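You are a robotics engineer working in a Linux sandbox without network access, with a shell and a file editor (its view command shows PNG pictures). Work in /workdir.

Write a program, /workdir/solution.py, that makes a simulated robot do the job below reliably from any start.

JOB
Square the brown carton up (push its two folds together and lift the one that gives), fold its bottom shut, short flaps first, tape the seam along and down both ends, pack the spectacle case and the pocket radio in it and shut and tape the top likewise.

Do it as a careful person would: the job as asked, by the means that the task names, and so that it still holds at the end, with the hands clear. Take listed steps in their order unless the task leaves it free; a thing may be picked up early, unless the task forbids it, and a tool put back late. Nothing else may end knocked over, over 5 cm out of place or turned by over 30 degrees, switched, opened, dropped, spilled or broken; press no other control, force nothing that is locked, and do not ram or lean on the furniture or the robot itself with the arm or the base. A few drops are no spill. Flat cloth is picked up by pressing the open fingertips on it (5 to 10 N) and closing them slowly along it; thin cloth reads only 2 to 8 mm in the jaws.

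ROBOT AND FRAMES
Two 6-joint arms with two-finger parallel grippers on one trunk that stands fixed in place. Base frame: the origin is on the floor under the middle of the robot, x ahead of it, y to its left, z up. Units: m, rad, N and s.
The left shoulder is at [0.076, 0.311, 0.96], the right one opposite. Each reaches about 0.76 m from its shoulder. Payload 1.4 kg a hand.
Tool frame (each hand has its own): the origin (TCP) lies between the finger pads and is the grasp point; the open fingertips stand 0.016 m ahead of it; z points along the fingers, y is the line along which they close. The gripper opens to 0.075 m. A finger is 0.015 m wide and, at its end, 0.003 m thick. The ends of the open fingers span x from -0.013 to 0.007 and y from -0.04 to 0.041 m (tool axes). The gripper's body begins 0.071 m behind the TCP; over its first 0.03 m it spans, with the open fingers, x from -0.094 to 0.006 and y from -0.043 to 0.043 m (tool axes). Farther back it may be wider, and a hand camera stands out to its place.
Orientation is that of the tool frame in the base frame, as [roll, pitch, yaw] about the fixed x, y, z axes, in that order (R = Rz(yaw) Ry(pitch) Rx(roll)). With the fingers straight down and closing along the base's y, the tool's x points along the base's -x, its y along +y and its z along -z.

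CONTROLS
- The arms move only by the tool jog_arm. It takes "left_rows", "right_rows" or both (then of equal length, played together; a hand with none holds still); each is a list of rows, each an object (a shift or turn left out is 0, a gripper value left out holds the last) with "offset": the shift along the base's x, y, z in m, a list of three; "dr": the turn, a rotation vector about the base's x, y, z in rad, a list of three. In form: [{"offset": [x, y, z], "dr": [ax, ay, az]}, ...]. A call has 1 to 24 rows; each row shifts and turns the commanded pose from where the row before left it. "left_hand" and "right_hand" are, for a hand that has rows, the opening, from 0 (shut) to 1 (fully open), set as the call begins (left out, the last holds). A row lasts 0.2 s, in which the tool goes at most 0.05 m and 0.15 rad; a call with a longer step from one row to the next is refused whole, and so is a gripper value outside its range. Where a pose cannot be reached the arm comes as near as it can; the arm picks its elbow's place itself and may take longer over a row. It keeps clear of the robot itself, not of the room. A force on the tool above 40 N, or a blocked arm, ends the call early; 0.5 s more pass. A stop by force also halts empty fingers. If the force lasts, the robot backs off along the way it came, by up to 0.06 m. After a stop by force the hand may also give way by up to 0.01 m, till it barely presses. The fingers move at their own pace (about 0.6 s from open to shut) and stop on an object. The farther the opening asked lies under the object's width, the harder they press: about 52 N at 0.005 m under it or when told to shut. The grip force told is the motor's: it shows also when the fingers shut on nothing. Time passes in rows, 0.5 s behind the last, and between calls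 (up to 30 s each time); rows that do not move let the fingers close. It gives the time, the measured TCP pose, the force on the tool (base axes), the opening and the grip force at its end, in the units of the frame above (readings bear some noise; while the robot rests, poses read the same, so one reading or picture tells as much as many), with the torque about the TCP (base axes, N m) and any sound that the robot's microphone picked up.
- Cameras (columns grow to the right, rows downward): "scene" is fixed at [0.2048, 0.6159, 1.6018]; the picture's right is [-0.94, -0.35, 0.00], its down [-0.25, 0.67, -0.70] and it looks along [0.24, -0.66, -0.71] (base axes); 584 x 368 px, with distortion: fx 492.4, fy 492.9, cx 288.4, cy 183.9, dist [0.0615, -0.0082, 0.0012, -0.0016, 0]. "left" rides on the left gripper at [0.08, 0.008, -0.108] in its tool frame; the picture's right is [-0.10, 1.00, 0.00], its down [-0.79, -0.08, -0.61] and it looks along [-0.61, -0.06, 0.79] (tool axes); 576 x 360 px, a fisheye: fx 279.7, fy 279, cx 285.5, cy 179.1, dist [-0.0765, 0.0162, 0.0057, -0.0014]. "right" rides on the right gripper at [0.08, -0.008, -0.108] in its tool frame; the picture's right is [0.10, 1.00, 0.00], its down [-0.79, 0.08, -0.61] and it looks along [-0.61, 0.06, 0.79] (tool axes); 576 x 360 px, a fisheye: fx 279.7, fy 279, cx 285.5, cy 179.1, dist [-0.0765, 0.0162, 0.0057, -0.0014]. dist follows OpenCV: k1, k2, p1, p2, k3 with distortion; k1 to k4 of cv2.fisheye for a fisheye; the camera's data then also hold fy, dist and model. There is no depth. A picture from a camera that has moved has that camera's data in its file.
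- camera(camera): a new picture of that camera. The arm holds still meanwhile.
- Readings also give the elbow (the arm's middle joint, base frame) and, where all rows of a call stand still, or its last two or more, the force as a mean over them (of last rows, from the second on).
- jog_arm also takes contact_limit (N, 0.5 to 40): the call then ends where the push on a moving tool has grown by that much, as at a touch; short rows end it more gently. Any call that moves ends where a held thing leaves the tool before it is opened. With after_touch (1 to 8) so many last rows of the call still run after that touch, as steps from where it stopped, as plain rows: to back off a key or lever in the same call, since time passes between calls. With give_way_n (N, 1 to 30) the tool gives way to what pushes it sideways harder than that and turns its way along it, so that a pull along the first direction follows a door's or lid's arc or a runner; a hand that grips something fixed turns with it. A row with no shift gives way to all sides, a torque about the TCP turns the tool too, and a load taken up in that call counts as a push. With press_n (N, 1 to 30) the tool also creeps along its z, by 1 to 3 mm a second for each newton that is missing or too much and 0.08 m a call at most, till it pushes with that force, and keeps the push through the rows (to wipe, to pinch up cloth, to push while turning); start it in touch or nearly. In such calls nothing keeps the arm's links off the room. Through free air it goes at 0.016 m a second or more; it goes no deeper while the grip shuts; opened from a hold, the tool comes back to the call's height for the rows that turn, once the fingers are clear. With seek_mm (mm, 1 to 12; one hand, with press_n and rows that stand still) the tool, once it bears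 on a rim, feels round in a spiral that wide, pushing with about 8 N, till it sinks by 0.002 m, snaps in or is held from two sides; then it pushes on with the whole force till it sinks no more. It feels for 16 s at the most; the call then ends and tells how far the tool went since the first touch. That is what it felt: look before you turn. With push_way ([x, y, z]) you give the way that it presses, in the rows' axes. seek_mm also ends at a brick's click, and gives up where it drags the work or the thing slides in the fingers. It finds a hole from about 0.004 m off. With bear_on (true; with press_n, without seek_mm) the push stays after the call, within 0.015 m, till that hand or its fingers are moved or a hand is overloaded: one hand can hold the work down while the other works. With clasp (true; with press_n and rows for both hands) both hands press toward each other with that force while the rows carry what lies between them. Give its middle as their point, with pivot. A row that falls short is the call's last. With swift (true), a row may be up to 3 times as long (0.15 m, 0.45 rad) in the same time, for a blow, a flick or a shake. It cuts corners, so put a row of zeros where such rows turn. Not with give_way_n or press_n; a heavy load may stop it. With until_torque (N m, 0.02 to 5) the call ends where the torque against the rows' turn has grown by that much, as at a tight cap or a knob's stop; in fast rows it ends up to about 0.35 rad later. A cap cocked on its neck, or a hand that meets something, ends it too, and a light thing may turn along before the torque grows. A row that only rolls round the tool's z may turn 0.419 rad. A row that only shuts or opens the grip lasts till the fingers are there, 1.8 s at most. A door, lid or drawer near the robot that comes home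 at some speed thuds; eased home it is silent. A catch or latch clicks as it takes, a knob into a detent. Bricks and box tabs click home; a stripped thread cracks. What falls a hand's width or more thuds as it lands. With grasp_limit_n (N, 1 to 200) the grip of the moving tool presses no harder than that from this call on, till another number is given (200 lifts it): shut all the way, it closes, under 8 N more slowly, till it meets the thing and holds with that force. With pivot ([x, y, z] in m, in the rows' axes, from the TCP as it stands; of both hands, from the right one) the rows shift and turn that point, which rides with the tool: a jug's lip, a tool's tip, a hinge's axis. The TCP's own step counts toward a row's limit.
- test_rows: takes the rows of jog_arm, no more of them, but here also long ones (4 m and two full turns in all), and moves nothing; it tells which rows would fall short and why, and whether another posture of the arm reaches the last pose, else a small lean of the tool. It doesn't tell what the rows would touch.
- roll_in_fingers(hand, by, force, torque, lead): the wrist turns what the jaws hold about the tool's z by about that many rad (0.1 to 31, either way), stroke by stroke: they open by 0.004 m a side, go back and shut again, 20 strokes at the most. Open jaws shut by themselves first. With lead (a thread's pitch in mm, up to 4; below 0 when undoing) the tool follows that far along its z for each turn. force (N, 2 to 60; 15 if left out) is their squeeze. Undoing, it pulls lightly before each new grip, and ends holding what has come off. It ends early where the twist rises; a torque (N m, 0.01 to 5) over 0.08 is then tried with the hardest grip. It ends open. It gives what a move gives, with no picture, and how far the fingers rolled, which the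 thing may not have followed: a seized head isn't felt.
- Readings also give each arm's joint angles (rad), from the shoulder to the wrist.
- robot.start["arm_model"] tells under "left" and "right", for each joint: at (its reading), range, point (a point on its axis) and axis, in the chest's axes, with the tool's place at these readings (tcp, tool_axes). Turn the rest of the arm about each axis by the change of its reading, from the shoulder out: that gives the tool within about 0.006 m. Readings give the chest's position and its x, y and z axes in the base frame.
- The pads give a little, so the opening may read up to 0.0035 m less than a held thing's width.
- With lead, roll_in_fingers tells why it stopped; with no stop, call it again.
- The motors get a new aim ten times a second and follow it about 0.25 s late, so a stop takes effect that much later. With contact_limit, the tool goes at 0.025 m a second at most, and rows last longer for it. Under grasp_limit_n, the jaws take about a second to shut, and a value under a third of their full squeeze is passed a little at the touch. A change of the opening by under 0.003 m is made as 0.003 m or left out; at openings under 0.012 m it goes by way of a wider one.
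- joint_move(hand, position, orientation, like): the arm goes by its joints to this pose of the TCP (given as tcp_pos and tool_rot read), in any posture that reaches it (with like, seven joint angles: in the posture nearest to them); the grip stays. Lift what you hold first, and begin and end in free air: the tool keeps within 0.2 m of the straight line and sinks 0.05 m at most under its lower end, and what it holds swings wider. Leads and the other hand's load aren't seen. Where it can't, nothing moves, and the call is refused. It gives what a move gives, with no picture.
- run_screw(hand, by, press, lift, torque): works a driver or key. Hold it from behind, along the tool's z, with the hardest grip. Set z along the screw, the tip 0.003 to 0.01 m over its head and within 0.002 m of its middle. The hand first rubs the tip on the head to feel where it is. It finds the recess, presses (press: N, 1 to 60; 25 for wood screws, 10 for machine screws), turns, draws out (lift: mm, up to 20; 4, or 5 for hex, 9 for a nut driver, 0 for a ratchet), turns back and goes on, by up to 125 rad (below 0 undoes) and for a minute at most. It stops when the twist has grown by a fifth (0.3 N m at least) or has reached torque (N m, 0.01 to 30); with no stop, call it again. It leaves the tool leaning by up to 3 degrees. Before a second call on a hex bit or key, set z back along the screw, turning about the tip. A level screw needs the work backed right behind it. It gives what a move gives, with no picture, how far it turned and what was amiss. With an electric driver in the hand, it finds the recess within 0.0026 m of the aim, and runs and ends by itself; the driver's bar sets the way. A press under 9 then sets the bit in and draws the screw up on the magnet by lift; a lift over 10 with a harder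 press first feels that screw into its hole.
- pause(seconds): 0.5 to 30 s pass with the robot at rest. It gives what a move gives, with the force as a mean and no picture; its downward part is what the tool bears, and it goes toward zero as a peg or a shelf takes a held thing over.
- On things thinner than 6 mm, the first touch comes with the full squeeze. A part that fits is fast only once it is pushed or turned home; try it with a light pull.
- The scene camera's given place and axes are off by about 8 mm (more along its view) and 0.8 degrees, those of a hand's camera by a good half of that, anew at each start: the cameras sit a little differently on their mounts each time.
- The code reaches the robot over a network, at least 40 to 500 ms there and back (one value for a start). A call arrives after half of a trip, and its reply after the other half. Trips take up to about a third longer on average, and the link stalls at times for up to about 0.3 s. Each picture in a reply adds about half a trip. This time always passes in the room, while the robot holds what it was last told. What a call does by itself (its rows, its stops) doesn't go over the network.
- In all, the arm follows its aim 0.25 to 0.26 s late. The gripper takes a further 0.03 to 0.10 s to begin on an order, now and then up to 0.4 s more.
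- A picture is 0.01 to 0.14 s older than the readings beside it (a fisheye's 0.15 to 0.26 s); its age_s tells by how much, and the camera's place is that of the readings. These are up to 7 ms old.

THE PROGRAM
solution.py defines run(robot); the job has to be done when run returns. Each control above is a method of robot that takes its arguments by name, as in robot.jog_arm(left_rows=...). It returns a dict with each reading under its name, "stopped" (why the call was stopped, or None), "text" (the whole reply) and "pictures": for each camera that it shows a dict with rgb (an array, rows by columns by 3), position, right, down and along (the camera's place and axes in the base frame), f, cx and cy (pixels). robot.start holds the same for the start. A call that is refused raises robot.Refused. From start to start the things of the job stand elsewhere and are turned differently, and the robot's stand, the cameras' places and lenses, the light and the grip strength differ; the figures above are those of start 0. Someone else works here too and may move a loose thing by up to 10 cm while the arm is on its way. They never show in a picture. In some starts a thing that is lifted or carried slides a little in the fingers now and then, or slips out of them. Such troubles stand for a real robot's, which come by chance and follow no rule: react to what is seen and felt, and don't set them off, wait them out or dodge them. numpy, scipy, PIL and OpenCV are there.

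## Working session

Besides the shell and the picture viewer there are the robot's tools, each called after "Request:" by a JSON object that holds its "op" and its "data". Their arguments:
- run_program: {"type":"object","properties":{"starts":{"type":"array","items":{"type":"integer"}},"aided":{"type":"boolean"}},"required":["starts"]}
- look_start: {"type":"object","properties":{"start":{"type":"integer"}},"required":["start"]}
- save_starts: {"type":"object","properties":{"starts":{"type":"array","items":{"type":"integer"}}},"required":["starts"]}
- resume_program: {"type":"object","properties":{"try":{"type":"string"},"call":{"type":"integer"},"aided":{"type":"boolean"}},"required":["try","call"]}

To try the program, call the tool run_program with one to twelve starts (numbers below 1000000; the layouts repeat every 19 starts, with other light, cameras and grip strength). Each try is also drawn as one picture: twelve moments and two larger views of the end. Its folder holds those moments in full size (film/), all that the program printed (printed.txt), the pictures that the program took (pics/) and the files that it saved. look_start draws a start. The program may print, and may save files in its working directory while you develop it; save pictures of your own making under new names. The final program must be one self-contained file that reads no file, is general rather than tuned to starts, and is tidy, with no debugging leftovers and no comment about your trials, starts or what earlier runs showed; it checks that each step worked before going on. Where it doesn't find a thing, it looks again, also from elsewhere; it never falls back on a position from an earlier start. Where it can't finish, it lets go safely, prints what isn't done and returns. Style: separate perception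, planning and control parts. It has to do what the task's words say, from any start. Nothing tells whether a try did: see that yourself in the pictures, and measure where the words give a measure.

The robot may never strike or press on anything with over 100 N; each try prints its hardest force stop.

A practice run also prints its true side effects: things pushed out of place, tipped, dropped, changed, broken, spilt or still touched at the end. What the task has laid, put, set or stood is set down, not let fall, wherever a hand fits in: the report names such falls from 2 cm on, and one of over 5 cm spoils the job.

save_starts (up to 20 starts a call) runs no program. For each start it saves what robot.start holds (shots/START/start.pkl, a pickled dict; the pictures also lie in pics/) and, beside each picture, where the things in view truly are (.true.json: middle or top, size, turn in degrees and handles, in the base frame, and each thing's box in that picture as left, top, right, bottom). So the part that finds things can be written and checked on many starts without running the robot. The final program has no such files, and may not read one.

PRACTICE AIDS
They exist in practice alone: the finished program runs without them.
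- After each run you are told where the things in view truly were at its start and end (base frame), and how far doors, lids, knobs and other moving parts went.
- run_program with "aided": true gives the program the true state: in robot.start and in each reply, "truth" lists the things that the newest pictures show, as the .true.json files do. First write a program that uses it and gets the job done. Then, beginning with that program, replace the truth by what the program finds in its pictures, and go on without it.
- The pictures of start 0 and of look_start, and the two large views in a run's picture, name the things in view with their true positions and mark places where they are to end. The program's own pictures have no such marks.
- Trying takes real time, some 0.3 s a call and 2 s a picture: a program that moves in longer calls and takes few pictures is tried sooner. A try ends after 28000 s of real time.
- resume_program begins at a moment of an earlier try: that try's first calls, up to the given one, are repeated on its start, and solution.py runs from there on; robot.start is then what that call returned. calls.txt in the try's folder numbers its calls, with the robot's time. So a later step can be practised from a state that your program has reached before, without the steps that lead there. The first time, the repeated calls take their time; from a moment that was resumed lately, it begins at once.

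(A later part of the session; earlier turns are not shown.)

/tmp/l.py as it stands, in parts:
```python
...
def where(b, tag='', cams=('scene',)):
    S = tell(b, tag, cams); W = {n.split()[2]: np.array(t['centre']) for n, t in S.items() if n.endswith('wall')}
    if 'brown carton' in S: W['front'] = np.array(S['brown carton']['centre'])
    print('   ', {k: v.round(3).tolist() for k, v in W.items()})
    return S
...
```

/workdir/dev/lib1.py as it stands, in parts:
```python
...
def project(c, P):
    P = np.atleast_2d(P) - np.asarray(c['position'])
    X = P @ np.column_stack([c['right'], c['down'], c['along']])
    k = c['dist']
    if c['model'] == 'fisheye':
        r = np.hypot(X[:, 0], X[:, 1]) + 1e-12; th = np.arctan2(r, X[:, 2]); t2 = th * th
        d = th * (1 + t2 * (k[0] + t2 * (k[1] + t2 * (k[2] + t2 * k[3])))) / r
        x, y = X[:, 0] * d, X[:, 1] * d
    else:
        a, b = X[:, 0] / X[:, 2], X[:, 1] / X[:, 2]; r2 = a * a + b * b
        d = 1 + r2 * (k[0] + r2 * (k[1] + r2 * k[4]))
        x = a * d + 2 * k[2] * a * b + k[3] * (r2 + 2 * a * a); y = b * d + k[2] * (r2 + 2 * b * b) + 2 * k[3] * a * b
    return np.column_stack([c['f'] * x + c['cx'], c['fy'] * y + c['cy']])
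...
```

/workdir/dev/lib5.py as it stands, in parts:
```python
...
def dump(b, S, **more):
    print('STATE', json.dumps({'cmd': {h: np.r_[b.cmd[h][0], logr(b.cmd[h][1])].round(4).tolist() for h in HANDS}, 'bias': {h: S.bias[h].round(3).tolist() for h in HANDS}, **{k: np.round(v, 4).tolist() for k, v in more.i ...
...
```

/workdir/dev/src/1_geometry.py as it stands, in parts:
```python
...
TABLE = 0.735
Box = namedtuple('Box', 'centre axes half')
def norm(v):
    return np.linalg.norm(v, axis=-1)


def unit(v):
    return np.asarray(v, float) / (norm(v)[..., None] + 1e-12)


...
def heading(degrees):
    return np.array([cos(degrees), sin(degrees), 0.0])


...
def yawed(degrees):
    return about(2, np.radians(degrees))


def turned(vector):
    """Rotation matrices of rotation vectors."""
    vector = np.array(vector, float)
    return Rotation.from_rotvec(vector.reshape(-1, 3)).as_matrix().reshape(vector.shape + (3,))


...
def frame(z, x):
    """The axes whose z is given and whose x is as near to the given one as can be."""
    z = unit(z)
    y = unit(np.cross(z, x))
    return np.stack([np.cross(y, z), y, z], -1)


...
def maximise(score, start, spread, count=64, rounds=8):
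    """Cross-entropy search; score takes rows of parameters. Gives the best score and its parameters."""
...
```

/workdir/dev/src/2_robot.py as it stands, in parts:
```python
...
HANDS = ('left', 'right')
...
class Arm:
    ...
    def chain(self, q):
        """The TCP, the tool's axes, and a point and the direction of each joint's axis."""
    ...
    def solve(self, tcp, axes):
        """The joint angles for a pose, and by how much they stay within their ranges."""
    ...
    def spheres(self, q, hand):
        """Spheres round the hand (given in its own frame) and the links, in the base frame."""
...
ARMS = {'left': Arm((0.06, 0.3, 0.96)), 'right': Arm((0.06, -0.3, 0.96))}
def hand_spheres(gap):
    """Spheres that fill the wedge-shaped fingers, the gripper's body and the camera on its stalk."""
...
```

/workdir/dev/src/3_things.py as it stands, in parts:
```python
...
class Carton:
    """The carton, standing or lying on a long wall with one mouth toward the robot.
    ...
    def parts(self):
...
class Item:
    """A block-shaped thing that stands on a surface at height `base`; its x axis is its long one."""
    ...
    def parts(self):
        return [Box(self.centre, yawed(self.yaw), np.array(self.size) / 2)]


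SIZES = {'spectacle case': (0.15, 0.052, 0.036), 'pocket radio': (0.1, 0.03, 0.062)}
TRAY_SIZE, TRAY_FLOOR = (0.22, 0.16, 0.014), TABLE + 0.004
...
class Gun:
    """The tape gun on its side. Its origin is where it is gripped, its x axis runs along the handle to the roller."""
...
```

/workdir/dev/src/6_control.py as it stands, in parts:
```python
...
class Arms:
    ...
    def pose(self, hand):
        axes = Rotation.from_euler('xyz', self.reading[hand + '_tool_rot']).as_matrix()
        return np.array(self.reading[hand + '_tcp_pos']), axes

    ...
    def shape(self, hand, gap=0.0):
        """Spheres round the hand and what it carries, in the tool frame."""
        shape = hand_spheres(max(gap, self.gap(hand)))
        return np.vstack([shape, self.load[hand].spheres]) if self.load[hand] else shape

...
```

View /workdir/pics/a.png

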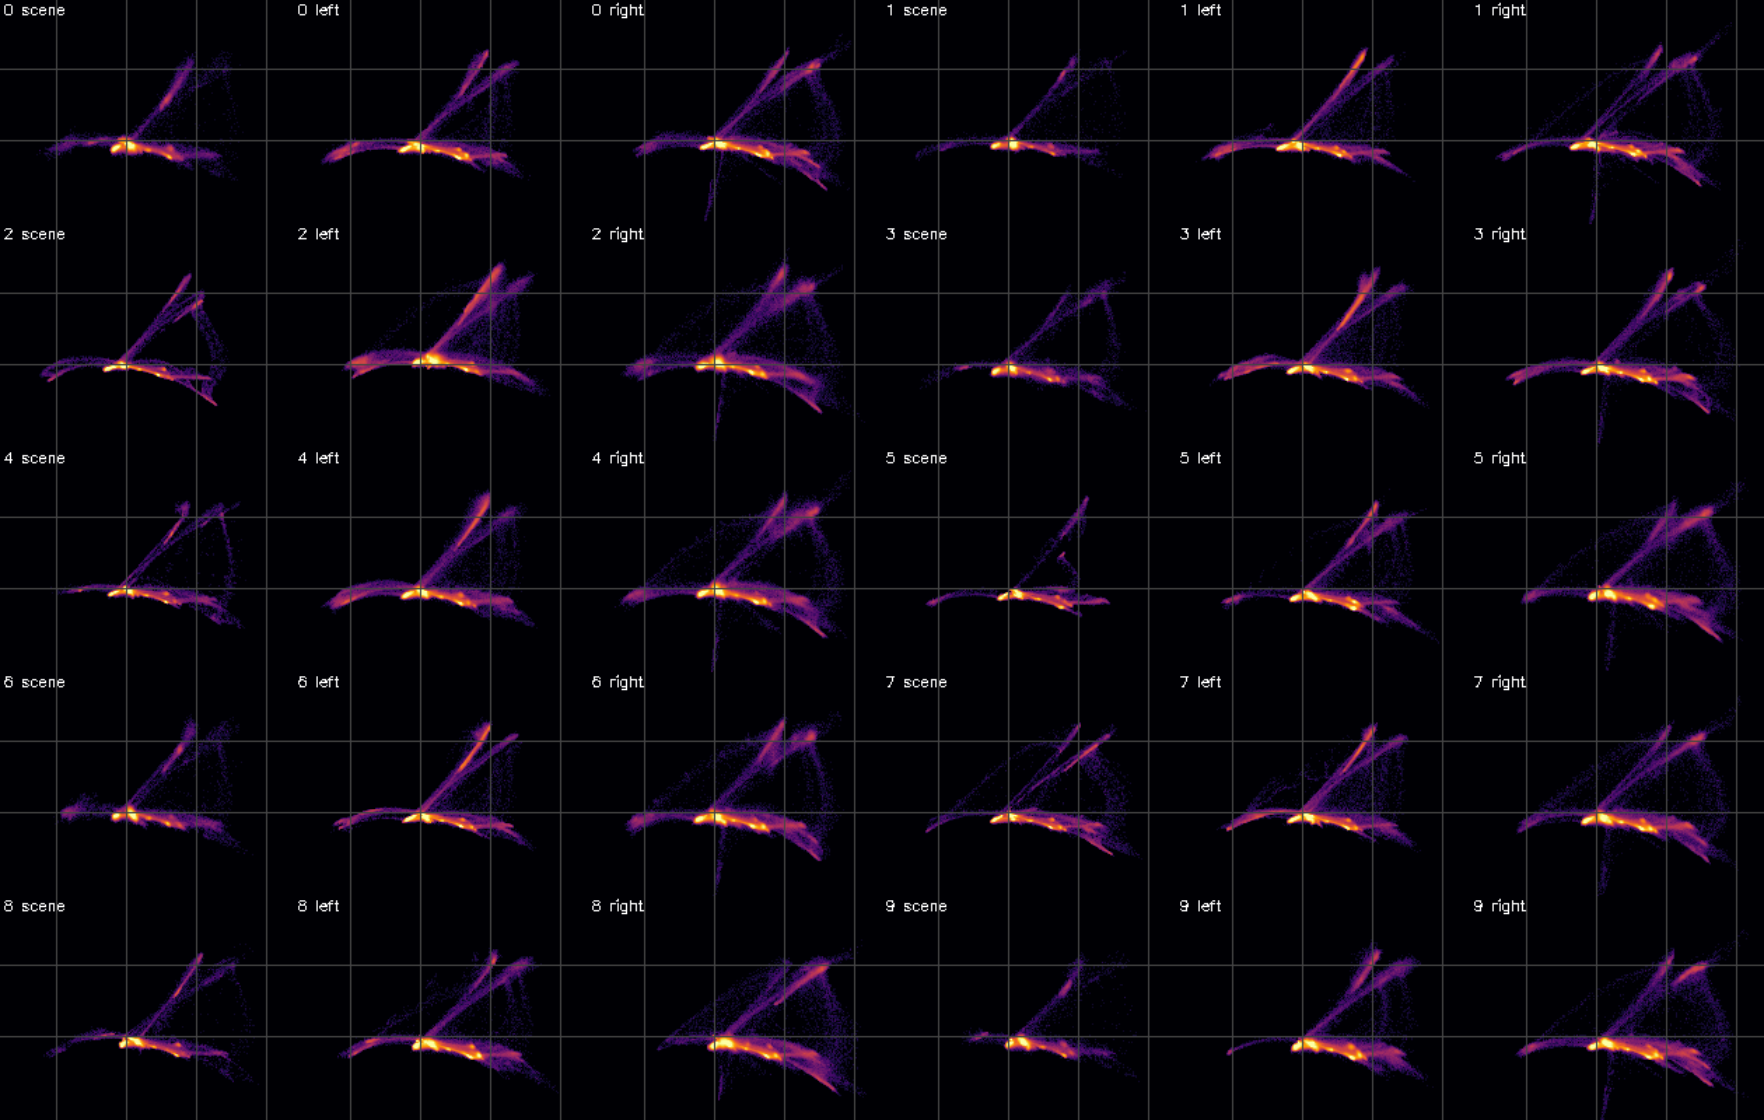

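```bash
cd /workdir/dev; cat > src/4_perception.py <<'E'
# ======================================================================================================================
# Perception
# ======================================================================================================================
def ramp(value, low, high):
    return np.clip((value - low) / (high - low), 0, 1).astype(np.float32)


class View:
    """A picture, sorted into colours, with its camera. `error` is the shift and turn of the camera from its reading."""

    def __init__(self, picture, robot, tint=None):
        self.lens, self.robot = picture, robot
        self.read_place = np.array(picture['position'], float)
        self.read_axes = frame(np.array(picture['along'], float), np.array(picture['right'], float))
        self.error = np.zeros(6)
        rgb = cv2.GaussianBlur(picture['rgb'].astype(np.float32), (0, 0), 0.7)
        red, green, blue = np.moveaxis(np.log(rgb + 6), -1, 0)
        features = np.stack([red - blue, (red + blue) / 2 - green, green], -1)
        self.tint = self.table_tint(features) if tint is None else tint
        warmth, redness, light = np.moveaxis(features - self.tint, -1, 0)
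        is_red = ramp(redness, 0.1, 0.35)
        table = ramp(np.abs(cv2.GaussianBlur(warmth, (0, 0), 1.5)), 0.13, 0.07) * ramp(light, -0.9, -0.6) * (1 - is_red)
        grey = ramp(warmth, 0.6, 0.4) * ramp(warmth, -0.35, -0.2) * (1 - table) * (1 - is_red)
        self.colours = {'red': is_red, 'blue': ramp(warmth, -0.15, -0.55), 'table': table, 'grey': grey,
                        'brown': ramp(warmth, 0.3, 0.7) * (1 - is_red), 'tape': ramp(warmth, 1.05, 1.3) * (1 - is_red),
                        'bright': np.maximum(ramp(warmth, 0.5, 1.0), is_red), 'dark': grey * ramp(light, -0.1, -0.4),
                        'paper': ramp(warmth, 0.1, 0.2) * ramp(light, -0.1, 0.2)}
        rows, columns = np.indices(red.shape)
        within = np.hypot(columns - picture['cx'], rows - picture['cy']) < (278 if picture['model'] == 'fisheye' else 999)
        self.colours['seen'] = cv2.erode(within.astype(np.float32), np.ones((5, 5)), borderValue=0)

    def table_tint(self, features):
        """The features of the table top: of the cooler part of what is seen in front of the robot."""
        x, y = np.meshgrid(np.linspace(0.36, 0.7, 40), np.linspace(-0.7, 0.3, 90))
        seen = sample(features, self.project(np.stack([x, y, 0 * x + TABLE], -1))).reshape(-1, 3)
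        seen = seen[(seen[:, 2] > np.log(50)) & (seen[:, 0] > -0.5)]
        return np.median(seen[seen[:, 0] < np.percentile(seen[:, 0], 8) + 0.08], 0)

    @property
    def place(self):
        return self.read_place + self.error[:3]

    def project(self, points, error=None):
        error = self.error if error is None else error
        ray = (points - self.read_place - error[:3]) @ (turned(error[3:]) @ self.read_axes)
        k, off = self.lens['dist'], norm(ray[..., :2]) + 1e-9
        if self.lens['model'] == 'fisheye':
            angle = np.arctan2(off, ray[..., 2])
            flat = ray[..., :2] * (angle * np.polyval([*k[3::-1], 1], angle ** 2) / off)[..., None]
        else:
            flat = ray[..., :2] / np.maximum(ray[..., 2:], 0.01)
            square = (flat ** 2).sum(-1, keepdims=True)
            decentring = np.array([k[3], k[2]])
            flat = flat * (np.polyval([k[4], k[1], k[0], 1], square) + 2 * (flat @ decentring)[..., None])
            flat = flat + square * decentring
        return flat * [self.lens['f'], self.lens['fy']] + [self.lens['cx'], self.lens['cy']]

    def shade(self, colour, pixels):
        return sample(self.colours[colour], pixels)

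    def behind_robot(self, points):
        """Whether the robot may stand between the camera and the points."""
        rays, centres = points - self.place, self.robot[:, :3] - self.place
        reach = np.clip(unit(rays) @ centres.T, 0, norm(rays)[..., None])
        return ((centres ** 2).sum(-1) - 2 * reach * (unit(rays) @ centres.T) + reach ** 2 < self.robot[:, 3] ** 2).any(-1)

    def hits(self, points, boxes, share=np.inf):
        """Whether the rays toward the points meet a box, within that share of the way to the points."""
        hit = np.zeros(points.shape[:-1], bool)
        for box in boxes:
            start, way = (self.place - box.centre) @ box.axes, (points - self.place) @ box.axes + 1e-12
            a, b = (box.half - start) / way, (-box.half - start) / way
            enter, leave = np.minimum(a, b).max(-1), np.maximum(a, b).min(-1)
            hit |= (enter < leave) & (leave > 0) & (enter < share)
        return hit


def sample(image, pixels):
    pixels = np.asarray(pixels, np.float32)
    flat = np.zeros((-(-pixels.size // 2048) * 1024, 2), np.float32)
    flat[:pixels.size // 2] = pixels.reshape(-1, 2)
    if not len(flat):
        return np.zeros(pixels.shape[:-1] + image.shape[2:])
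    values = cv2.remap(image, flat.reshape(-1, 1024, 2), None, cv2.INTER_LINEAR).reshape(len(flat), -1)
    return values[:pixels.size // 2].reshape(pixels.shape[:-1] + image.shape[2:])


def edge_marks(boxes):
    """Points along the boxes' edges, as the number of the box, the place in it (-1 to 1) and the edge's axis."""
    marks = []
    for number, box in enumerate(boxes):
        for axis in range(3):
            count = int(box.half[axis] / 0.004)
            for a, b in ((-1, -1), (-1, 1), (1, -1), (1, 1)):
                marks += [(number, *np.roll([(2 * i + 1) / count - 1, a, b], axis), axis) for i in range(count)]
    marks = np.array(marks)
    return marks[:, 0].astype(int), marks[:, 1:4], marks[:, 4].astype(int)


def mark_points(boxes, numbers, places):
    centres, axes, halves = (np.array(part)[numbers] for part in zip(*boxes))
    return centres + np.einsum('nij,nj->ni', axes, halves * places)


def match_outline(view, thing, marks, screens, reach):
    """Seeks the thing's outline within `reach` pixels of where the model puts it.

    Gives the marks on the outline that were found, the outward normals and the pixels there, and how many were sought.
    """
    boxes, (numbers, places, edges) = thing.parts(), marks
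    points = mark_points(boxes, numbers, places)
    ways = np.array([box.axes for box in boxes])[numbers, :, edges]
    aside = unit(np.cross(ways, points - view.place)) * norm(points - view.place)[:, None] / view.lens['f']
    aside *= np.where(view.hits(points + 0.3 * aside, boxes), -1, 1)[:, None]
    hit = view.hits(points + np.array([0.3, 2.5, 6, -2.5])[:, None, None] * aside, boxes)
    pixels = view.project(points)
    chosen = np.flatnonzero(~hit[:3].any(0) & hit[3] & (view.shade('seen', pixels) > 0.5))
    chosen = chosen[~view.hits(points[chosen] + 3 * aside[chosen], screens, 0.98)]
    points, pixels, aside = points[chosen], pixels[chosen], aside[chosen]
    normals = unit(view.project(points + 0.001 * ways[chosen]) - pixels) @ np.array([[0, 1.0], [-1, 0]])
    normals *= np.sign(((view.project(points + aside) - pixels) * normals).sum(-1))[:, None]
    steps = np.arange(-reach - 3, reach + 4)
    profile = view.shade(thing.colour, pixels[:, None] + steps[:, None] * normals[:, None])
    windows = np.lib.stride_tricks.sliding_window_view(profile, 7, axis=1)
    fall = windows @ np.array([1, 1, 1, 0, -1, -1, -1]) / 3
    best = np.argmax(fall - 0.25 * np.abs(steps[3:-3]) / reach, axis=1)
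    window, fall = windows[np.arange(len(best)), best], fall[np.arange(len(best)), best]
    drops = np.maximum(-np.diff(window), 0) + 1e-6
    offset = best - reach + drops @ np.arange(-2.5, 3) / drops.sum(-1)
    found = pixels + offset[:, None] * normals
    beyond = found + 4 * normals
    covered = view.behind_robot(points + (offset + 3)[:, None] * aside) & (view.shade('table', beyond) < 0.5)
    good = (fall > 0.45) & (view.shade('seen', beyond) > 0.5) & ~covered
    return chosen[good], normals[good], found[good], np.sum(~covered)


E
cat > tru.py <<'E'
# dev: truth -> models
def true_things(T):
    o = {}
    if 'brown carton' in T:
        t = T['brown carton']; c = np.array(t['centre']) + 0.075 * heading(t['yaw']); o['carton'] = Carton(c[0], c[1], t['yaw'], corner=2.0)
    if 'red tape gun' in T:
        t = T['red tape gun']; c = np.array(t['centre']) + yawed(t['yaw']) @ [-0.075, -0.018, 0]; o['gun'] = Gun(c[0], c[1], t['yaw'])
    for n, k, add in (('spectacle case', 'case', 90), ('pocket radio', 'radio', 0)):
        if n in T: t = T[n]; o[k] = Item(*t['centre'][:2], t['yaw'] + add, SIZES[n], TRAY_FLOOR)
    return o
def survey(s):
    import pickle, glob, json
    D = pickle.load(open(glob.glob(f'/workdir/runs/05[01]_start{s}/views.pkl')[0], 'rb')); T = {}
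    for d in D: T.update({t['name']: t for t in d['truth']})
    return D, T
def robot_spheres(reading):
    S = []
    for h in HANDS:
        q = ARMS[h].solve(np.array(reading[h + '_tcp_pos']), Rotation.from_euler('xyz', reading[h + '_tool_rot']).as_matrix())[0]
        S.append(ARMS[h].spheres(q, hand_spheres(reading[h + '_finger_gap'])))
    S = np.vstack(S); S[:, 3] = S[:, 3] * 1.3 + 0.01
    return S
def draw(view, things, matches=()):
    I = view.lens['rgb'][..., ::-1].copy()
    for th in things:
        B = th.parts(); m = edge_marks(B)
        for p in view.project(mark_points(B, *m[:2])):
            if abs(p).max() < 2000: cv2.circle(I, tuple(np.round(p).astype(int)), 0, (255, 255, 0))
    for f in matches:
        for p in f: cv2.circle(I, tuple(np.round(p).astype(int)), 1, (0, 255, 0))
    return I
E
cat > c2.py <<'E'
import sys,pickle
for f in ('src/1_geometry.py','src/2_robot.py','src/3_things.py','src/4_perception.py','tru.py'): exec(open(f).read())
np.set_printoptions(precision=1,suppress=True,linewidth=200)
Carton.colour='brown'; Gun.colour='bright'; Item.colour=property(lambda s:'red' if s.size[0]>0.12 else 'blue')
def camfit(v,things):
    marks=[edge_marks(t.parts()) for t in things]; pts=[mark_points(t.parts(),m[0],m[1]*0.8)[::5] for t,m in zip(things,marks)]
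    def score(E): return np.array([sum((v.shade(t.colour,v.project(p,np.r_[0,0,0,e]))-0.5*v.shade('table',v.project(p,np.r_[0,0,0,e]))).mean() for t,p in zip(things,pts)) for e in E])
    v.error[3:]=maximise(score,np.zeros(3),[0.04]*3,48,5)[1]
    sig=np.array([.02]*3+[.1]*3)
    for reach in (14,10,6,4,4,3):
        P,N,F=[],[],[]
        for t,m in zip(things,marks):
            k,n,f,_=match_outline(v,t,m,[b for o in things if o is not t for b in o.parts()],reach); P.append(mark_points(t.parts(),m[0][k],m[1][k])); N.append(n); F.append(f)
        P,N,F=map(np.vstack,(P,N,F))
        for it in range(3):
            def res(e): return ((v.project(P,e)-F)*N).sum(-1)
            r=res(v.error); J=np.array([(res(v.error+1e-5*e)-r)/1e-5 for e in np.eye(6)]).T; w=1/(1+(r/(reach/3))**2)
            H=J.T@(J*w[:,None])+np.diag(sig**-2); v.error=v.error-np.linalg.solve(H,J.T@(w*r)+v.error/sig**2)
    return F,r,np.linalg.inv(H)
out={}
for s in map(int,sys.argv[1:]):
    D,T=survey(s); th=list(true_things(T).values()); ims=[]; tint={}
    for d in D:
        v=View(d['picture'],robot_spheres(d['reading']),tint.get(d['name'])); tint[d['name']]=v.tint; F,r,C=camfit(v,th); ims.append(draw(v,th,[F])); n=d['name']
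        o=''
        if n!='scene':
            tcp=np.array(d['reading'][n+'_tcp_pos']); o=1000*(v.place+turned(v.error[3:])@(tcp-v.read_place)-tcp)
        if len(sys.argv)<4: print(s,n[0],len(r),'rms %.1f'%np.median(abs(r)),1000*v.error[:3],np.degrees(v.error[3:]),'tcp',o,'sd',1000*np.sqrt(np.diag(C))[:3])
        out.setdefault(s,[]).append((n,d['reading'],v.read_place,v.read_axes,v.error,C,np.median(abs(r))))
    print(s,{k:np.round(t,2).tolist() for k,t in tint.items()})
    cv2.imwrite('/workdir/pics/a.png',np.vstack([np.hstack([i[:360,:576] for i in ims[k:k+3]]) for k in (0,3,6)]))
pickle.dump(out,open('/tmp/cams.pkl','wb'))
E
time python c2.py 3
```

```text
3 l 296 rms 0.3 [-6.3  3.4 -0.5] [ 0.8 -1.9 -0.9] tcp [-4.7  3.2  1.5] sd [1.6 1.  2. ]
3 r 139 rms 0.5 [-0.7 -6.   1.7] [-1.5 -0.1  2.1] tcp [-2.1 -5.7  0.7] sd [2.5 2.2 1.8]
3 s 197 rms 0.5 [-3.2  8.8 12.3] [ 0.8 -0.1  0.2] tcp  sd [4.1 2.8 8.4]
3 l 214 rms 0.2 [-0.9  2.  -1.4] [ 0.9 -1.  -0.8] tcp [-0.5  2.2 -1.2] sd [1.  0.7 1.2]
3 r 130 rms 0.4 [ 1.9 -0.8 -3.8] [-1.8  0.6  2. ] tcp [ 0.1  0.5 -5.8] sd [0.9 0.8 0.8]
3 l 170 rms 0.4 [-6.9  4.4  1.2] [ 1.5 -2.8 -0.7] tcp [-5.8  5.1  0.6] sd [1.2 1.2 1.2]
3 r 97 rms 0.5 [ 5.9 -1.8  3.6] [-2.3 -0.3  1.4] tcp [ 5.5 -1.9  3. ] sd [1.9 1.  1.3]
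3 s 224 rms 0.3 [ 6.9  3.1 41.8] [1.5 1.2 0.4] tcp  sd [4.1 2.3 7.1]
3 l 167 rms 0.5 [-5.6 -1.4  5.4] [ 1.7 -1.   0. ] tcp [-4.5  0.4  5.7] sd [1.4 0.8 1.6]
3 r 152 rms 0.1 [ 6.7 -3.6 -2. ] [-1.5 -0.   2.9] tcp [ 0.6 -4.1 -5.1] sd [1.5 1.4 2.1]
3 l 60 rms 0.2 [-8.6  6.4 -4.6] [-0.1 -2.2 -0.9] tcp [-5.6  5.8 -3.3] sd [5.  4.1 6.3]
3 r 91 rms 0.3 [ 8.6 -1.5  6.7] [-2.   0.7  2.3] tcp [ 5.  -3.   3.9] sd [2.9 1.2 1.5]
3 {'left': [-0.15000000596046448, -0.03999999910593033, 4.550000190734863], 'right': [-0.15000000596046448, -0.05000000074505806, 4.710000038146973], 'scene': [-0.18000000715255737, -0.05000000074505806, 4.809999942779541]}
real	0m4.183s
user	0m4.191s
sys	0m0.092s
```

View /workdir/pics/a.png

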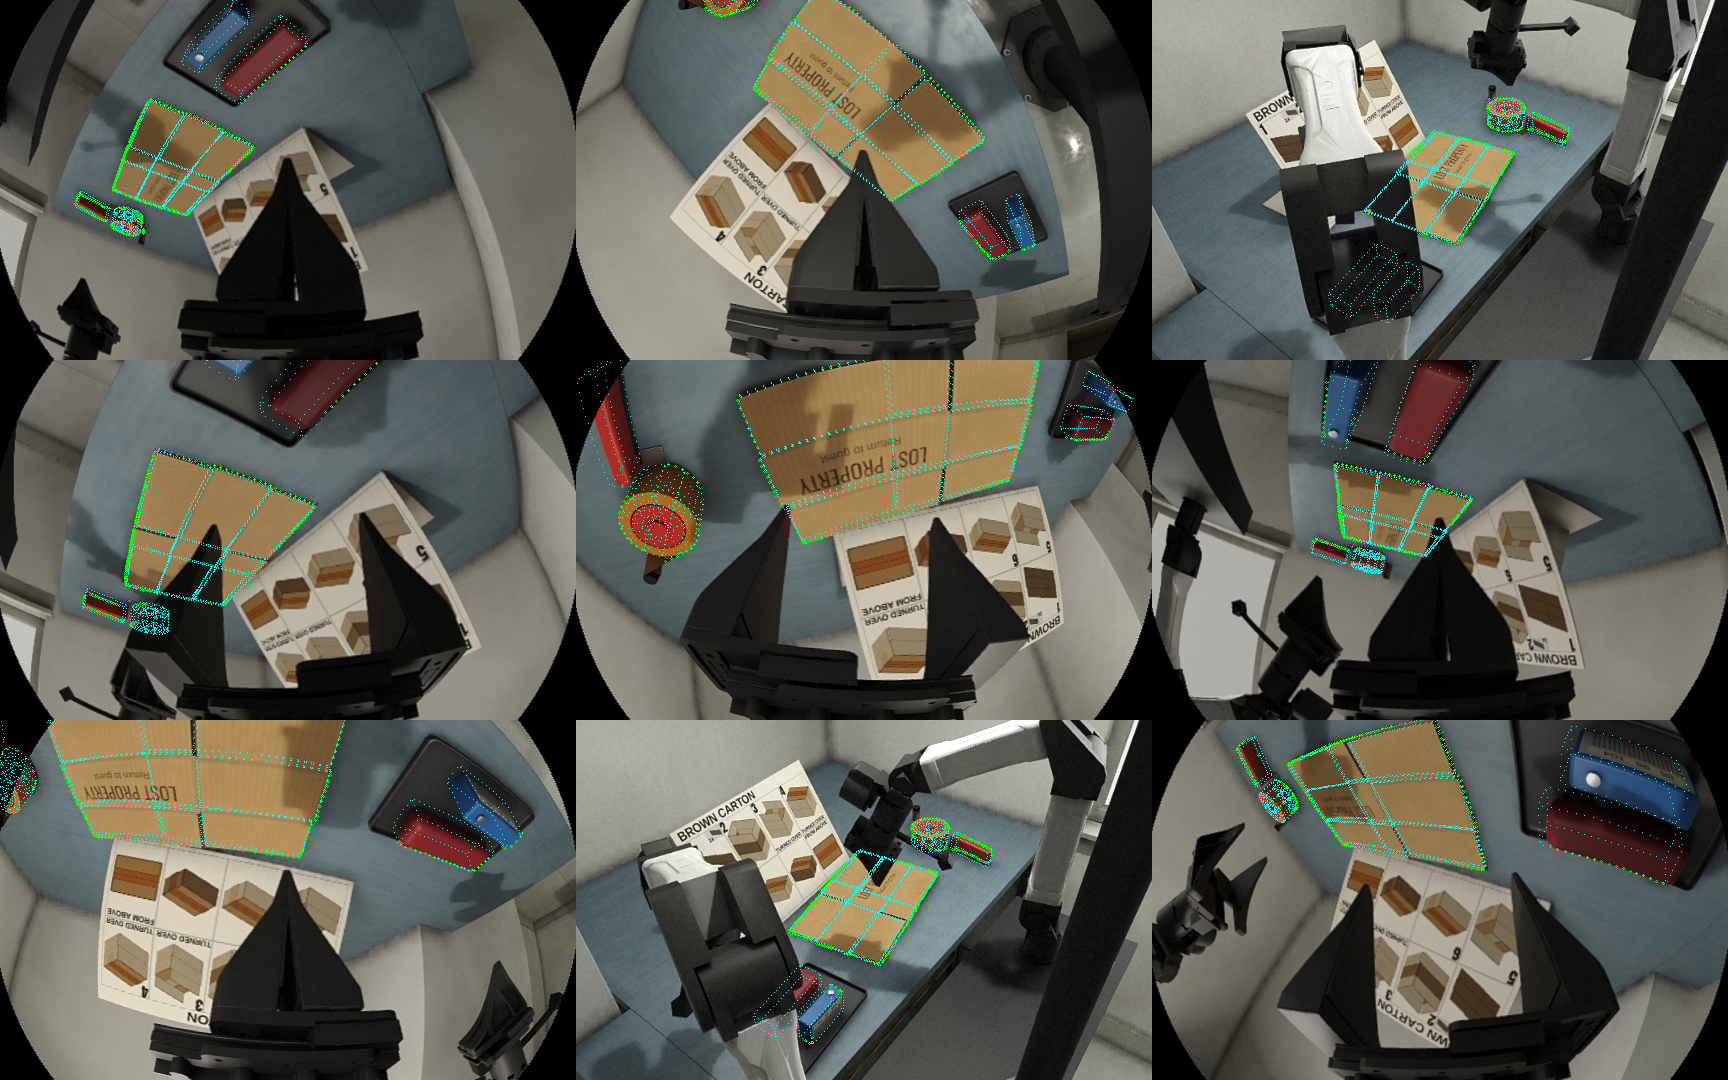

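```bash
cd /workdir/dev; python - <<'E'
p='src/4_perception.py'; s=open(p).read()
s=s.replace("""        self.lens, self.robot = picture, robot
        self.read_place = np.array(picture['position'], float)
""","""        self.lens = picture
        self.read_place = np.array(picture['position'], float)
        self.robot = robot[norm(robot[:, :3] - self.read_place) > robot[:, 3] + 0.04]
""")
open(p,'w').write(s)
E
python c2.py 0 1 2 3 4 5 6 7 8 9 | cut -c1-150 | sed 's/0000[0-9]*//g; s/9999[0-9]*//g'; cat > c3.py <<'E'
import sys,pickle
for f in ('src/1_geometry.py','src/2_robot.py'): exec(open(f).read())
np.set_printoptions(precision=1,suppress=True,linewidth=200)
out=pickle.load(open('/tmp/cams.pkl','rb'))
for s,V in out.items():
    for h in HANDS:
        A=[];b=[];W=[];lev=[]
        for n,rd,place,axes,e,C,rms in V:
            if n!=h or rms>0.8: continue
            tcp=np.array(rd[h+'_tcp_pos']); R=Rotation.from_euler('xyz',rd[h+'_tool_rot']).as_matrix(); q=ARMS[h].solve(tcp,R)[0]; _,_,P,w=ARMS[h].chain(q)
            J=np.vstack([np.cross(w,place-P).T,w.T]); M=np.kron(np.eye(2),R)
            A.append(np.hstack([J,M])); b.append(e); W.append(np.linalg.inv(C+np.diag([.001**2]*3+[.004**2]*3))); lev.append(tcp-place)
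        sig=np.array([.02]*3+[.05]*3+[.003]*3+[.006]*3)
        H=sum(a.T@w@a for a,w in zip(A,W))+np.diag(sig**-2); x=np.linalg.solve(H,sum(a.T@w@y for a,w,y in zip(A,W,b)))
        r=np.array([y-a@x for a,y in zip(A,b)]); t=np.array([y[:3]+np.cross(y[3:],l) for y,l in zip(b,lev)]); b=np.array(b)
        print(s,h[0],len(A),'joints',np.degrees(x[:6]),'mount',1000*x[6:9],np.degrees(x[9:]),'| res',1000*np.sqrt((r[:,:3]**2).mean(0)),np.degrees(np.sqrt((r[:,3:]**2).mean(0))),'| tcp mean',1000*t.mean(0),'sd',1000*t.std(0),'rot',np.degrees(b[:,3:].mean(0)))
E
python c3.py
```

```text
0 {'left': [-0.23, -0.05, 4.92], 'right': [-0.11, -0.03, 4.88], 
1 {'left': [-0.28, -0.05, 4.6], 'right': [-0.31, -0.05, 4.57], '
2 {'left': [-0.02, 0.00, 5.03], 'right': [-0.17, -0.00, 4.9],
3 {'left': [-0.15, -0.03, 4.55], 'right': [-0.15, -0.05, 4.71], 
4 {'left': [-0.18, -0.05, 4.80], 'right': [-0.18, -0.03, 4.67], 's
5 {'left': [-0.10, -0.07, 4.59], 'right': [-0.03, -0.05, 4.59], 
6 {'left': [-0.17, -0.05, 4.94], 'right': [-0.20, -0.05, 4.88], 
7 {'left': [-0.14, -0.05, 4.76], 'right': [-0.14, -0.05, 4.6], 
8 {'left': [-0.05, -0.07, 4.84], 'right': [0.0, -0.05, 4.84], 'scene': [-0.0399
9 {'left': [-0.07, -0.07, 4.67], 'right': [-0.05, -0.07, 4.80], 
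0 l 4 joints [-0.   0.   0.5 -0.7  1.2  0.9] mount [ 8.2 -3.  -4.4] [-0.2 -0.2  0.1] | res [2.3 4.1 6.7] [0.7 0.2 0.1] | tcp mean [-5.6  8.1  0.1] sd [2.3 3.7 4.4] rot [ 0.8 -1.5 -0.5]
0 r 5 joints [-0.6  2.6 -4.2  6.6  1.   3.8] mount [-4.3 -3.2  8.6] [-0.2  0.4  0.1] | res [4.8 4.  2.2] [0.3 0.6 0.1] | tcp mean [-0.8  1.5 -3.9] sd [2.9 7.  3.3] rot [ 2.3  5.9 -4.1]
1 l 5 joints [0.1 0.7 0.2 0.4 0.4 0.9] mount [-0.2  3.9 -3.2] [ 0.7  0.1 -0.1] | res [5.6 6.5 5.1] [1.  0.7 0.7] | tcp mean [-1.4  4.  -4.4] sd [2.6 5.1 6.1] rot [ 1.2  0.6 -0.5]
1 r 5 joints [ 0.1 -0.5  1.3 -2.1 -0.3 -1.7] mount [-1.6 -1.5 -0.5] [-0.5  0.1  0. ] | res [2.5 2.4 3.5] [0.4 0.4 0.2] | tcp mean [ 3.3 -0.4 -2.7] sd [1.9 2.5 3.4] rot [-0.5 -1.3  1.7]
2 l 4 joints [-0.1 -1.7  2.7 -1.3  1.2 -0.4] mount [ 4.6 -7.1 -3.5] [-0.  -0.2  0.2] | res [7.6 6.1 8.4] [0.3 0.4 0.7] | tcp mean [-13.8   0.5   4.8] sd [6.6 5.6 6. ] rot [ 0.8 -1.   0.7]
2 r 5 joints [-0.1 -3.   4.3 -4.9 -1.   2. ] mount [12.2 -1.4 -8.1] [-0.5 -0.4  0. ] | res [4.4 2.8 5.2] [0.4 0.7 0.1] | tcp mean [-11.8  -8.6   2.3] sd [4.1 4.3 2.8] rot [-0.2 -3.6 -1.9]
3 l 4 joints [ 0.   1.  -1.4  0.3  1.1  1. ] mount [ 8.2 -4.6 -2.2] [-0.3 -0.3  0.2] | res [3.  2.3 1.6] [0.3 0.4 0.1] | tcp mean [-2.1  1.3  0.6] sd [1.6 5.5 1.8] rot [ 1.1 -1.3 -0.4]
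3 r 5 joints [ 0.8  0.5 -0.7  0.3 -1.9 -1.8] mount [ 2.9 -0.7  0.8] [-0.3 -0.2 -0. ] | res [1.4 1.4 2.4] [0.2 0.2 0.1] | tcp mean [ 0.8 -3.  -0.6] sd [2.1 2.  3.9] rot [-1.8  0.1  2.3]
4 l 4 joints [-1.2 -1.4  2.6 -1.2  3.  -3.8] mount [-4.4  3.9 -1.9] [ 0.2  0.2 -0.2] | res [7.4 7.1 2.3] [1.  1.2 0.5] | tcp mean [-3.7 -0.5 -1.7] sd [4.1 7.4 2.1] rot [ 1.3 -1.5  3.5]
4 r 5 joints [-0.4  1.3 -2.6  4.8  1.7  3.4] mount [-7.4 -3.2 13.9] [ 0.1 -0.1  0.1] | res [6.2 7.7 7. ] [0.4 0.8 0.3] | tcp mean [ 3.2  3.7 -7.4] sd [6.3 6.  8.2] rot [ 3.1  3.6 -3.4]
5 l 5 joints [ 0.2 -0.1  0.4 -0.1 -0.6  0. ] mount [ 0.6 -4.6 -5.6] [ 0.  -0.4  0.1] | res [1.7 1.9 2.3] [0.1 0.4 0.2] | tcp mean [-6.3 -0.9  4.5] sd [1.7 2.7 2. ] rot [-0.6  0.  -0.1]
5 r 4 joints [-0.5  0.   0.5  0.4  1.1  0.6] mount [-1.3  3.9  5.4] [-0.5 -0.7 -0.1] | res [2.4 1.4 2.3] [0.2 0.3 0.2] | tcp mean [-5.3  5.3 -7.2] sd [2.7 1.8 4.3] rot [ 1.9  0.8 -0.5]
6 l 4 joints [-0.5  0.   0.   0.9  0.2  3.3] mount [-4.1 -6.9  7.6] [-0.3  0.   0.2] | res [5.7 3.5 5.6] [0.6 0.9 0.3] | tcp mean [-5.5 -7.8 -7.4] sd [2.9 2.9 5.7] rot [ 1.9 -0.2 -3.6]
6 r 5 joints [ 0.  -1.   1.5 -2.5  0.2  1.5] mount [ 0.2 -0.2  2.2] [-0.1 -1.1  0. ] | res [2.4 1.  3.1] [0.2 0.5 0.4] | tcp mean [ 4.1  1.9 -0.8] sd [0.9 1.9 2.6] rot [ 0.9 -2.4 -1.3]
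7 l 5 joints [-0.7  0.9 -1.   2.6  2.9  3.1] mount [-3.9 -1.8 -1.1] [-0.4 -0.1  0.1] | res [19.2  7.1  4.7] [0.8 2.8 0.7] | tcp mean [-4.7  2.8 -3.5] sd [13.3  6.1  5. ] rot [ 4.8 -1.8 -2.4]
7 r 5 joints [ 0.3  0.4 -1.1  2.  -0.2  0.1] mount [ 6.5 -1.4  2.1] [-0.3 -0.6  0. ] | res [2.9 4.  2.6] [0.4 0.4 0.3] | tcp mean [-4.6 -2.4 -0.1] sd [2.9 5.2 2.1] rot [0.5 1.2 0.4]
8 l 5 joints [-0.   1.8 -2.5  4.4  1.3  1.1] mount [-4.9  3.4 -2.1] [-0.1 -0.5 -0.1] | res [6.8 2.7 3.2] [0.4 1.2 0.3] | tcp mean [ 0.9  8.1 -0.7] sd [5.6 3.6 5.6] rot [ 3.   1.3 -0.5]
8 r 5 joints [-0.7 -1.7  2.4 -2.2  0.1  3.9] mount [ 2.   3.8 -5.7] [-0.1 -0.3 -0.1] | res [5.4 2.3 2.1] [0.2 0.9 0.2] | tcp mean [-9.6 -0.7  3.4] sd [5.5 3.6 2.2] rot [ 1.3 -1.2 -4.1]
9 l 5 joints [-0.3  0.1  0.4 -1.7  0.9 -1.3] mount [  6.3  -1.8 -10.5] [-0.5 -0.5  0. ] | res [4.  1.4 2.7] [0.2 0.5 0.3] | tcp mean [-5.2  1.6  7. ] sd [2.5 3.8 2.1] rot [-0.4 -2.2  1.3]
9 r 5 joints [ 0.6 -0.5  0.7 -0.4 -0.8 -1.6] mount [ 1.  -2.2  3.8] [-0.2 -0.4  0. ] | res [1.5 1.6 1.4] [0.3 0.1 0.2] | tcp mean [ 1.4 -0.5 -2.9] sd [1.7 2.5 1.2] rot [-0.9 -0.6  2. ]
```

```bash
cd /workdir/dev; python - <<'E'
import cv2,numpy as np,pickle
ims=[]
for s,k in ((3,10),(3,8),(4,10),(6,5),(0,9),(3,4),(5,4),(9,4)):
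    D=pickle.load(open(f'/workdir/runs/050_start{s}/views.pkl','rb')); I=D[k]['picture']['rgb']
    L=np.log(I+6.); m=((L[...,0]+L[...,2])/2-L[...,1]>0.3); ys,xs=np.nonzero(m); x,y=int(np.median(xs)),int(np.median(ys))
    x=np.clip(x,110,466); y=np.clip(y+20,110,250); ims.append(cv2.resize(I[y-110:y+110,x-110:x+110,::-1],None,fx=2,fy=2,interpolation=cv2.INTER_CUBIC))
cv2.imwrite('/workdir/pics/a.png',np.vstack([np.hstack(ims[:4]),np.hstack(ims[4:])]))
E
```

```text
(no output)
```

View /workdir/pics/a.png

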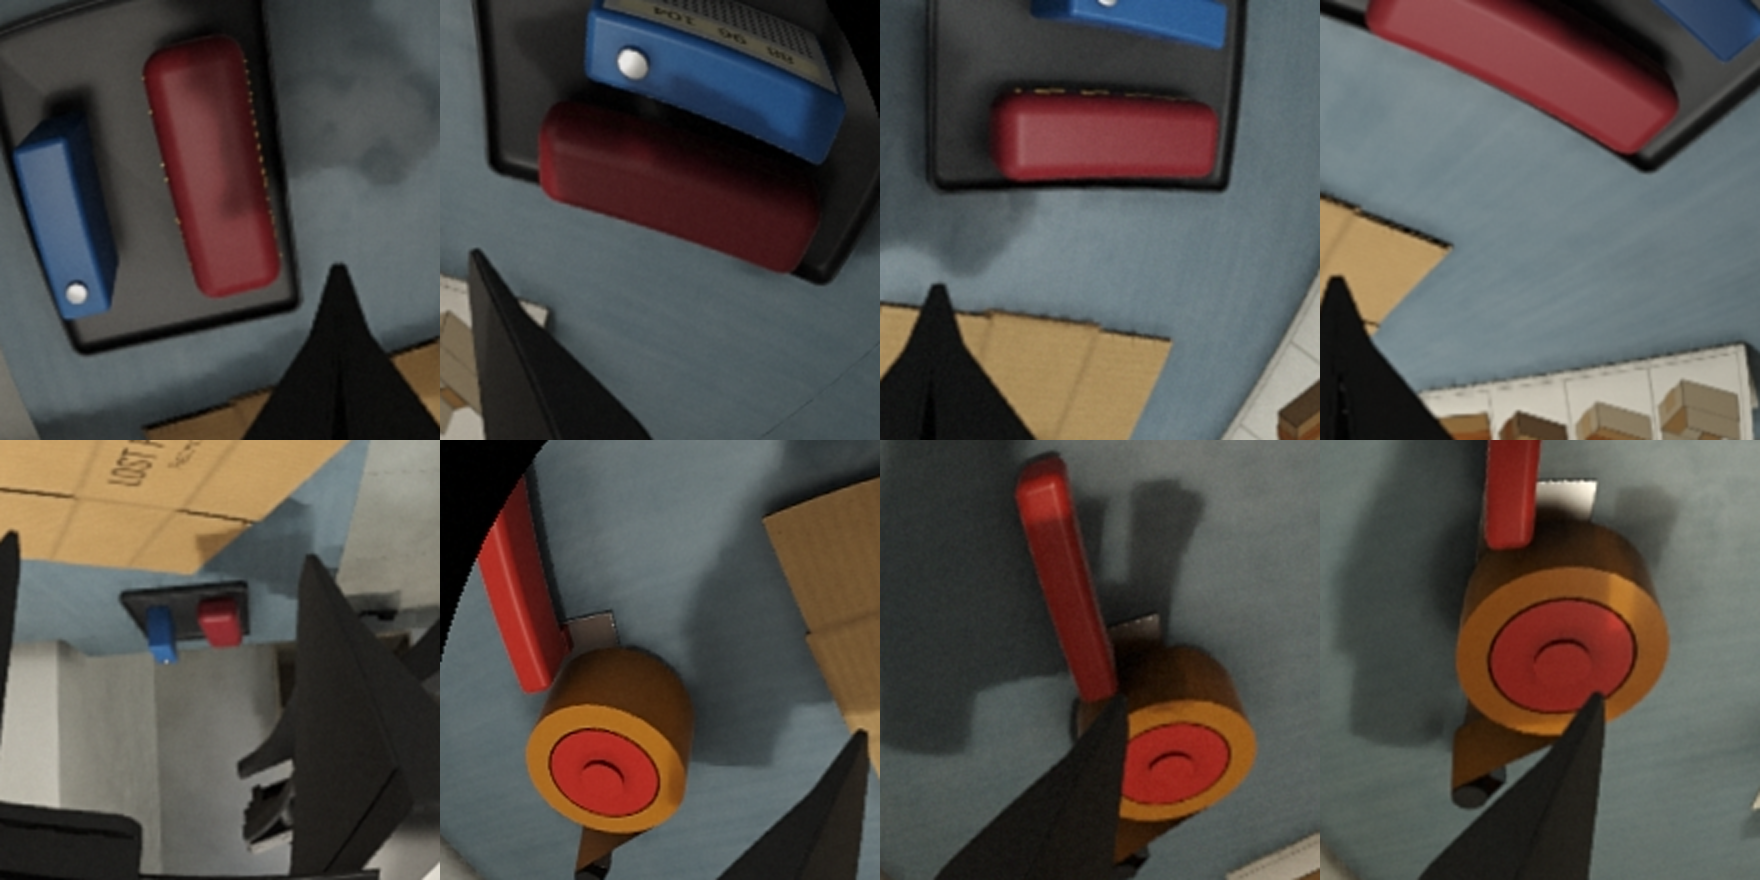

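```bash
cd /workdir/dev; python - <<'E'
p='src/4_perception.py'; s=open(p).read()
s=s.replace("np.log(rgb + 6)","np.log(rgb + 4)")
s=s.replace("""    aside = unit(np.cross(ways, points - view.place)) * norm(points - view.place)[:, None] / view.lens['f']
    aside *= np.where(view.hits(points + 0.3 * aside, boxes), -1, 1)[:, None]
    hit = view.hits(points + np.array([0.3, 2.5, 6, -2.5])[:, None, None] * aside, boxes)
    pixels = view.project(points)
""","""    aside = unit(np.cross(ways, points - view.place)) * norm(points - view.place)[:, None] / view.lens['f']
    aside *= np.where(view.hits(points + 0.3 * aside, boxes), -1, 1)[:, None]
    hit = view.hits(points + np.array([0.3, 2.5, 6, -2.0])[:, None, None] * aside, boxes)
    core, points = view.project(points), points + thing.rounding * unit(aside)
    pixels = view.project(points)
""")
s=s.replace("""    return chosen[good], normals[good], found[good], np.sum(~covered)""","""    return chosen[good], normals[good], (found - pixels + core[chosen])[good], np.sum(~covered)""")
s=s.replace("""    boxes, (numbers, places, edges) = thing.parts(), marks""","""    boxes, (numbers, places, edges) = core_of(thing), marks""")
s=s.replace('''def edge_marks(boxes):''','''def core_of(thing):
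    """The boxes that give the thing's shape when they are padded by its rounding."""
    return [Box(box.centre, box.axes, box.half - thing.rounding) for box in thing.parts()]


def edge_marks(boxes):''')
open(p,'w').write(s)
s=open('c2.py').read()
s=s.replace("edge_marks(t.parts())","edge_marks(core_of(t))").replace("mark_points(t.parts(),m[0][k]","mark_points(core_of(t),m[0][k]")
s=s.replace("def camfit","""import os
RC,RR,HR,RG=map(float,os.environ.get('P','0.012 0.004 0.056 0.003').split()); SIZES['pocket radio']=(0.1,0.03,HR)
Carton.rounding=0; Gun.rounding=RG; Item.rounding=property(lambda s:RC if s.size[0]>0.12 else RR); STAT={}
def camfit""")
s=s.replace("P,N,F=[],[],[]","P,N,F=[],[],[]; K=[]").replace("N.append(n);","N.append(n); K+=[(t.colour+str(min(m[0][i],1) if t.colour=='bright' else ''),'top' if m[1][i][2]==1 else 'low' if m[1][i][2]==-1 else 'side') if t.colour!='brown' else ('brown','end' if abs(n0)>0 and m[2][i]==0 else 'long') for i,n0 in zip(k,n[:,0])];")
s=s.replace("    return F,r","    for k,x,p in zip(K,r,P): STAT.setdefault(k,[]).append(x*norm(p-v.place)/v.lens['f']*1000)\n    return F,r")
s=s.replace("    print(s,{k:np.round(t,2).tolist() for k,t in tint.items()})\n","")
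s+="print({' '.join(k):'%.1f/%.1f'%(np.median(x),np.std(x)) for k,x in sorted(STAT.items())})\n"
open('c2.py','w').write(s)
E
for P in "0.012 0.004 0.056 0.003" "0.015 0.005 0.052 0.004" ; do P=$P python c2.py 1 3 5 9 & done; wait
```

```text
{'blue low': '-0.0/2.6', 'blue side': '0.3/1.8', 'blue top': '-2.3/2.6', 'bright0 low': '6.2/2.7', 'bright0 side': '-0.9/4.1', 'bright0 top': '6.2/2.6', 'bright1 low': '0.4/2.4', 'bright1 side': '0.5/2.8', 'bright1 top': '-2.1/2.4', 'brown end': '0.4/0.9', 'brown long': '0.1/0.7', 'red low': '-1.0/1.8', 'red top': '-0.9/1.9'}
{'blue low': '0.6/2.6', 'blue side': '0.5/1.7', 'blue top': '-0.6/2.1', 'bright0 low': '6.4/2.7', 'bright0 side': '-1.2/4.0', 'bright0 top': '6.5/2.7', 'bright1 low': '0.8/2.2', 'bright1 side': '0.6/2.7', 'bright1 top': '-1.6/2.3', 'brown end': '0.4/0.9', 'brown long': '0.1/0.7', 'red low': '-0.2/1.5', 'red side': '-0.4/1.1', 'red top': '-0.3/1.7'}
```

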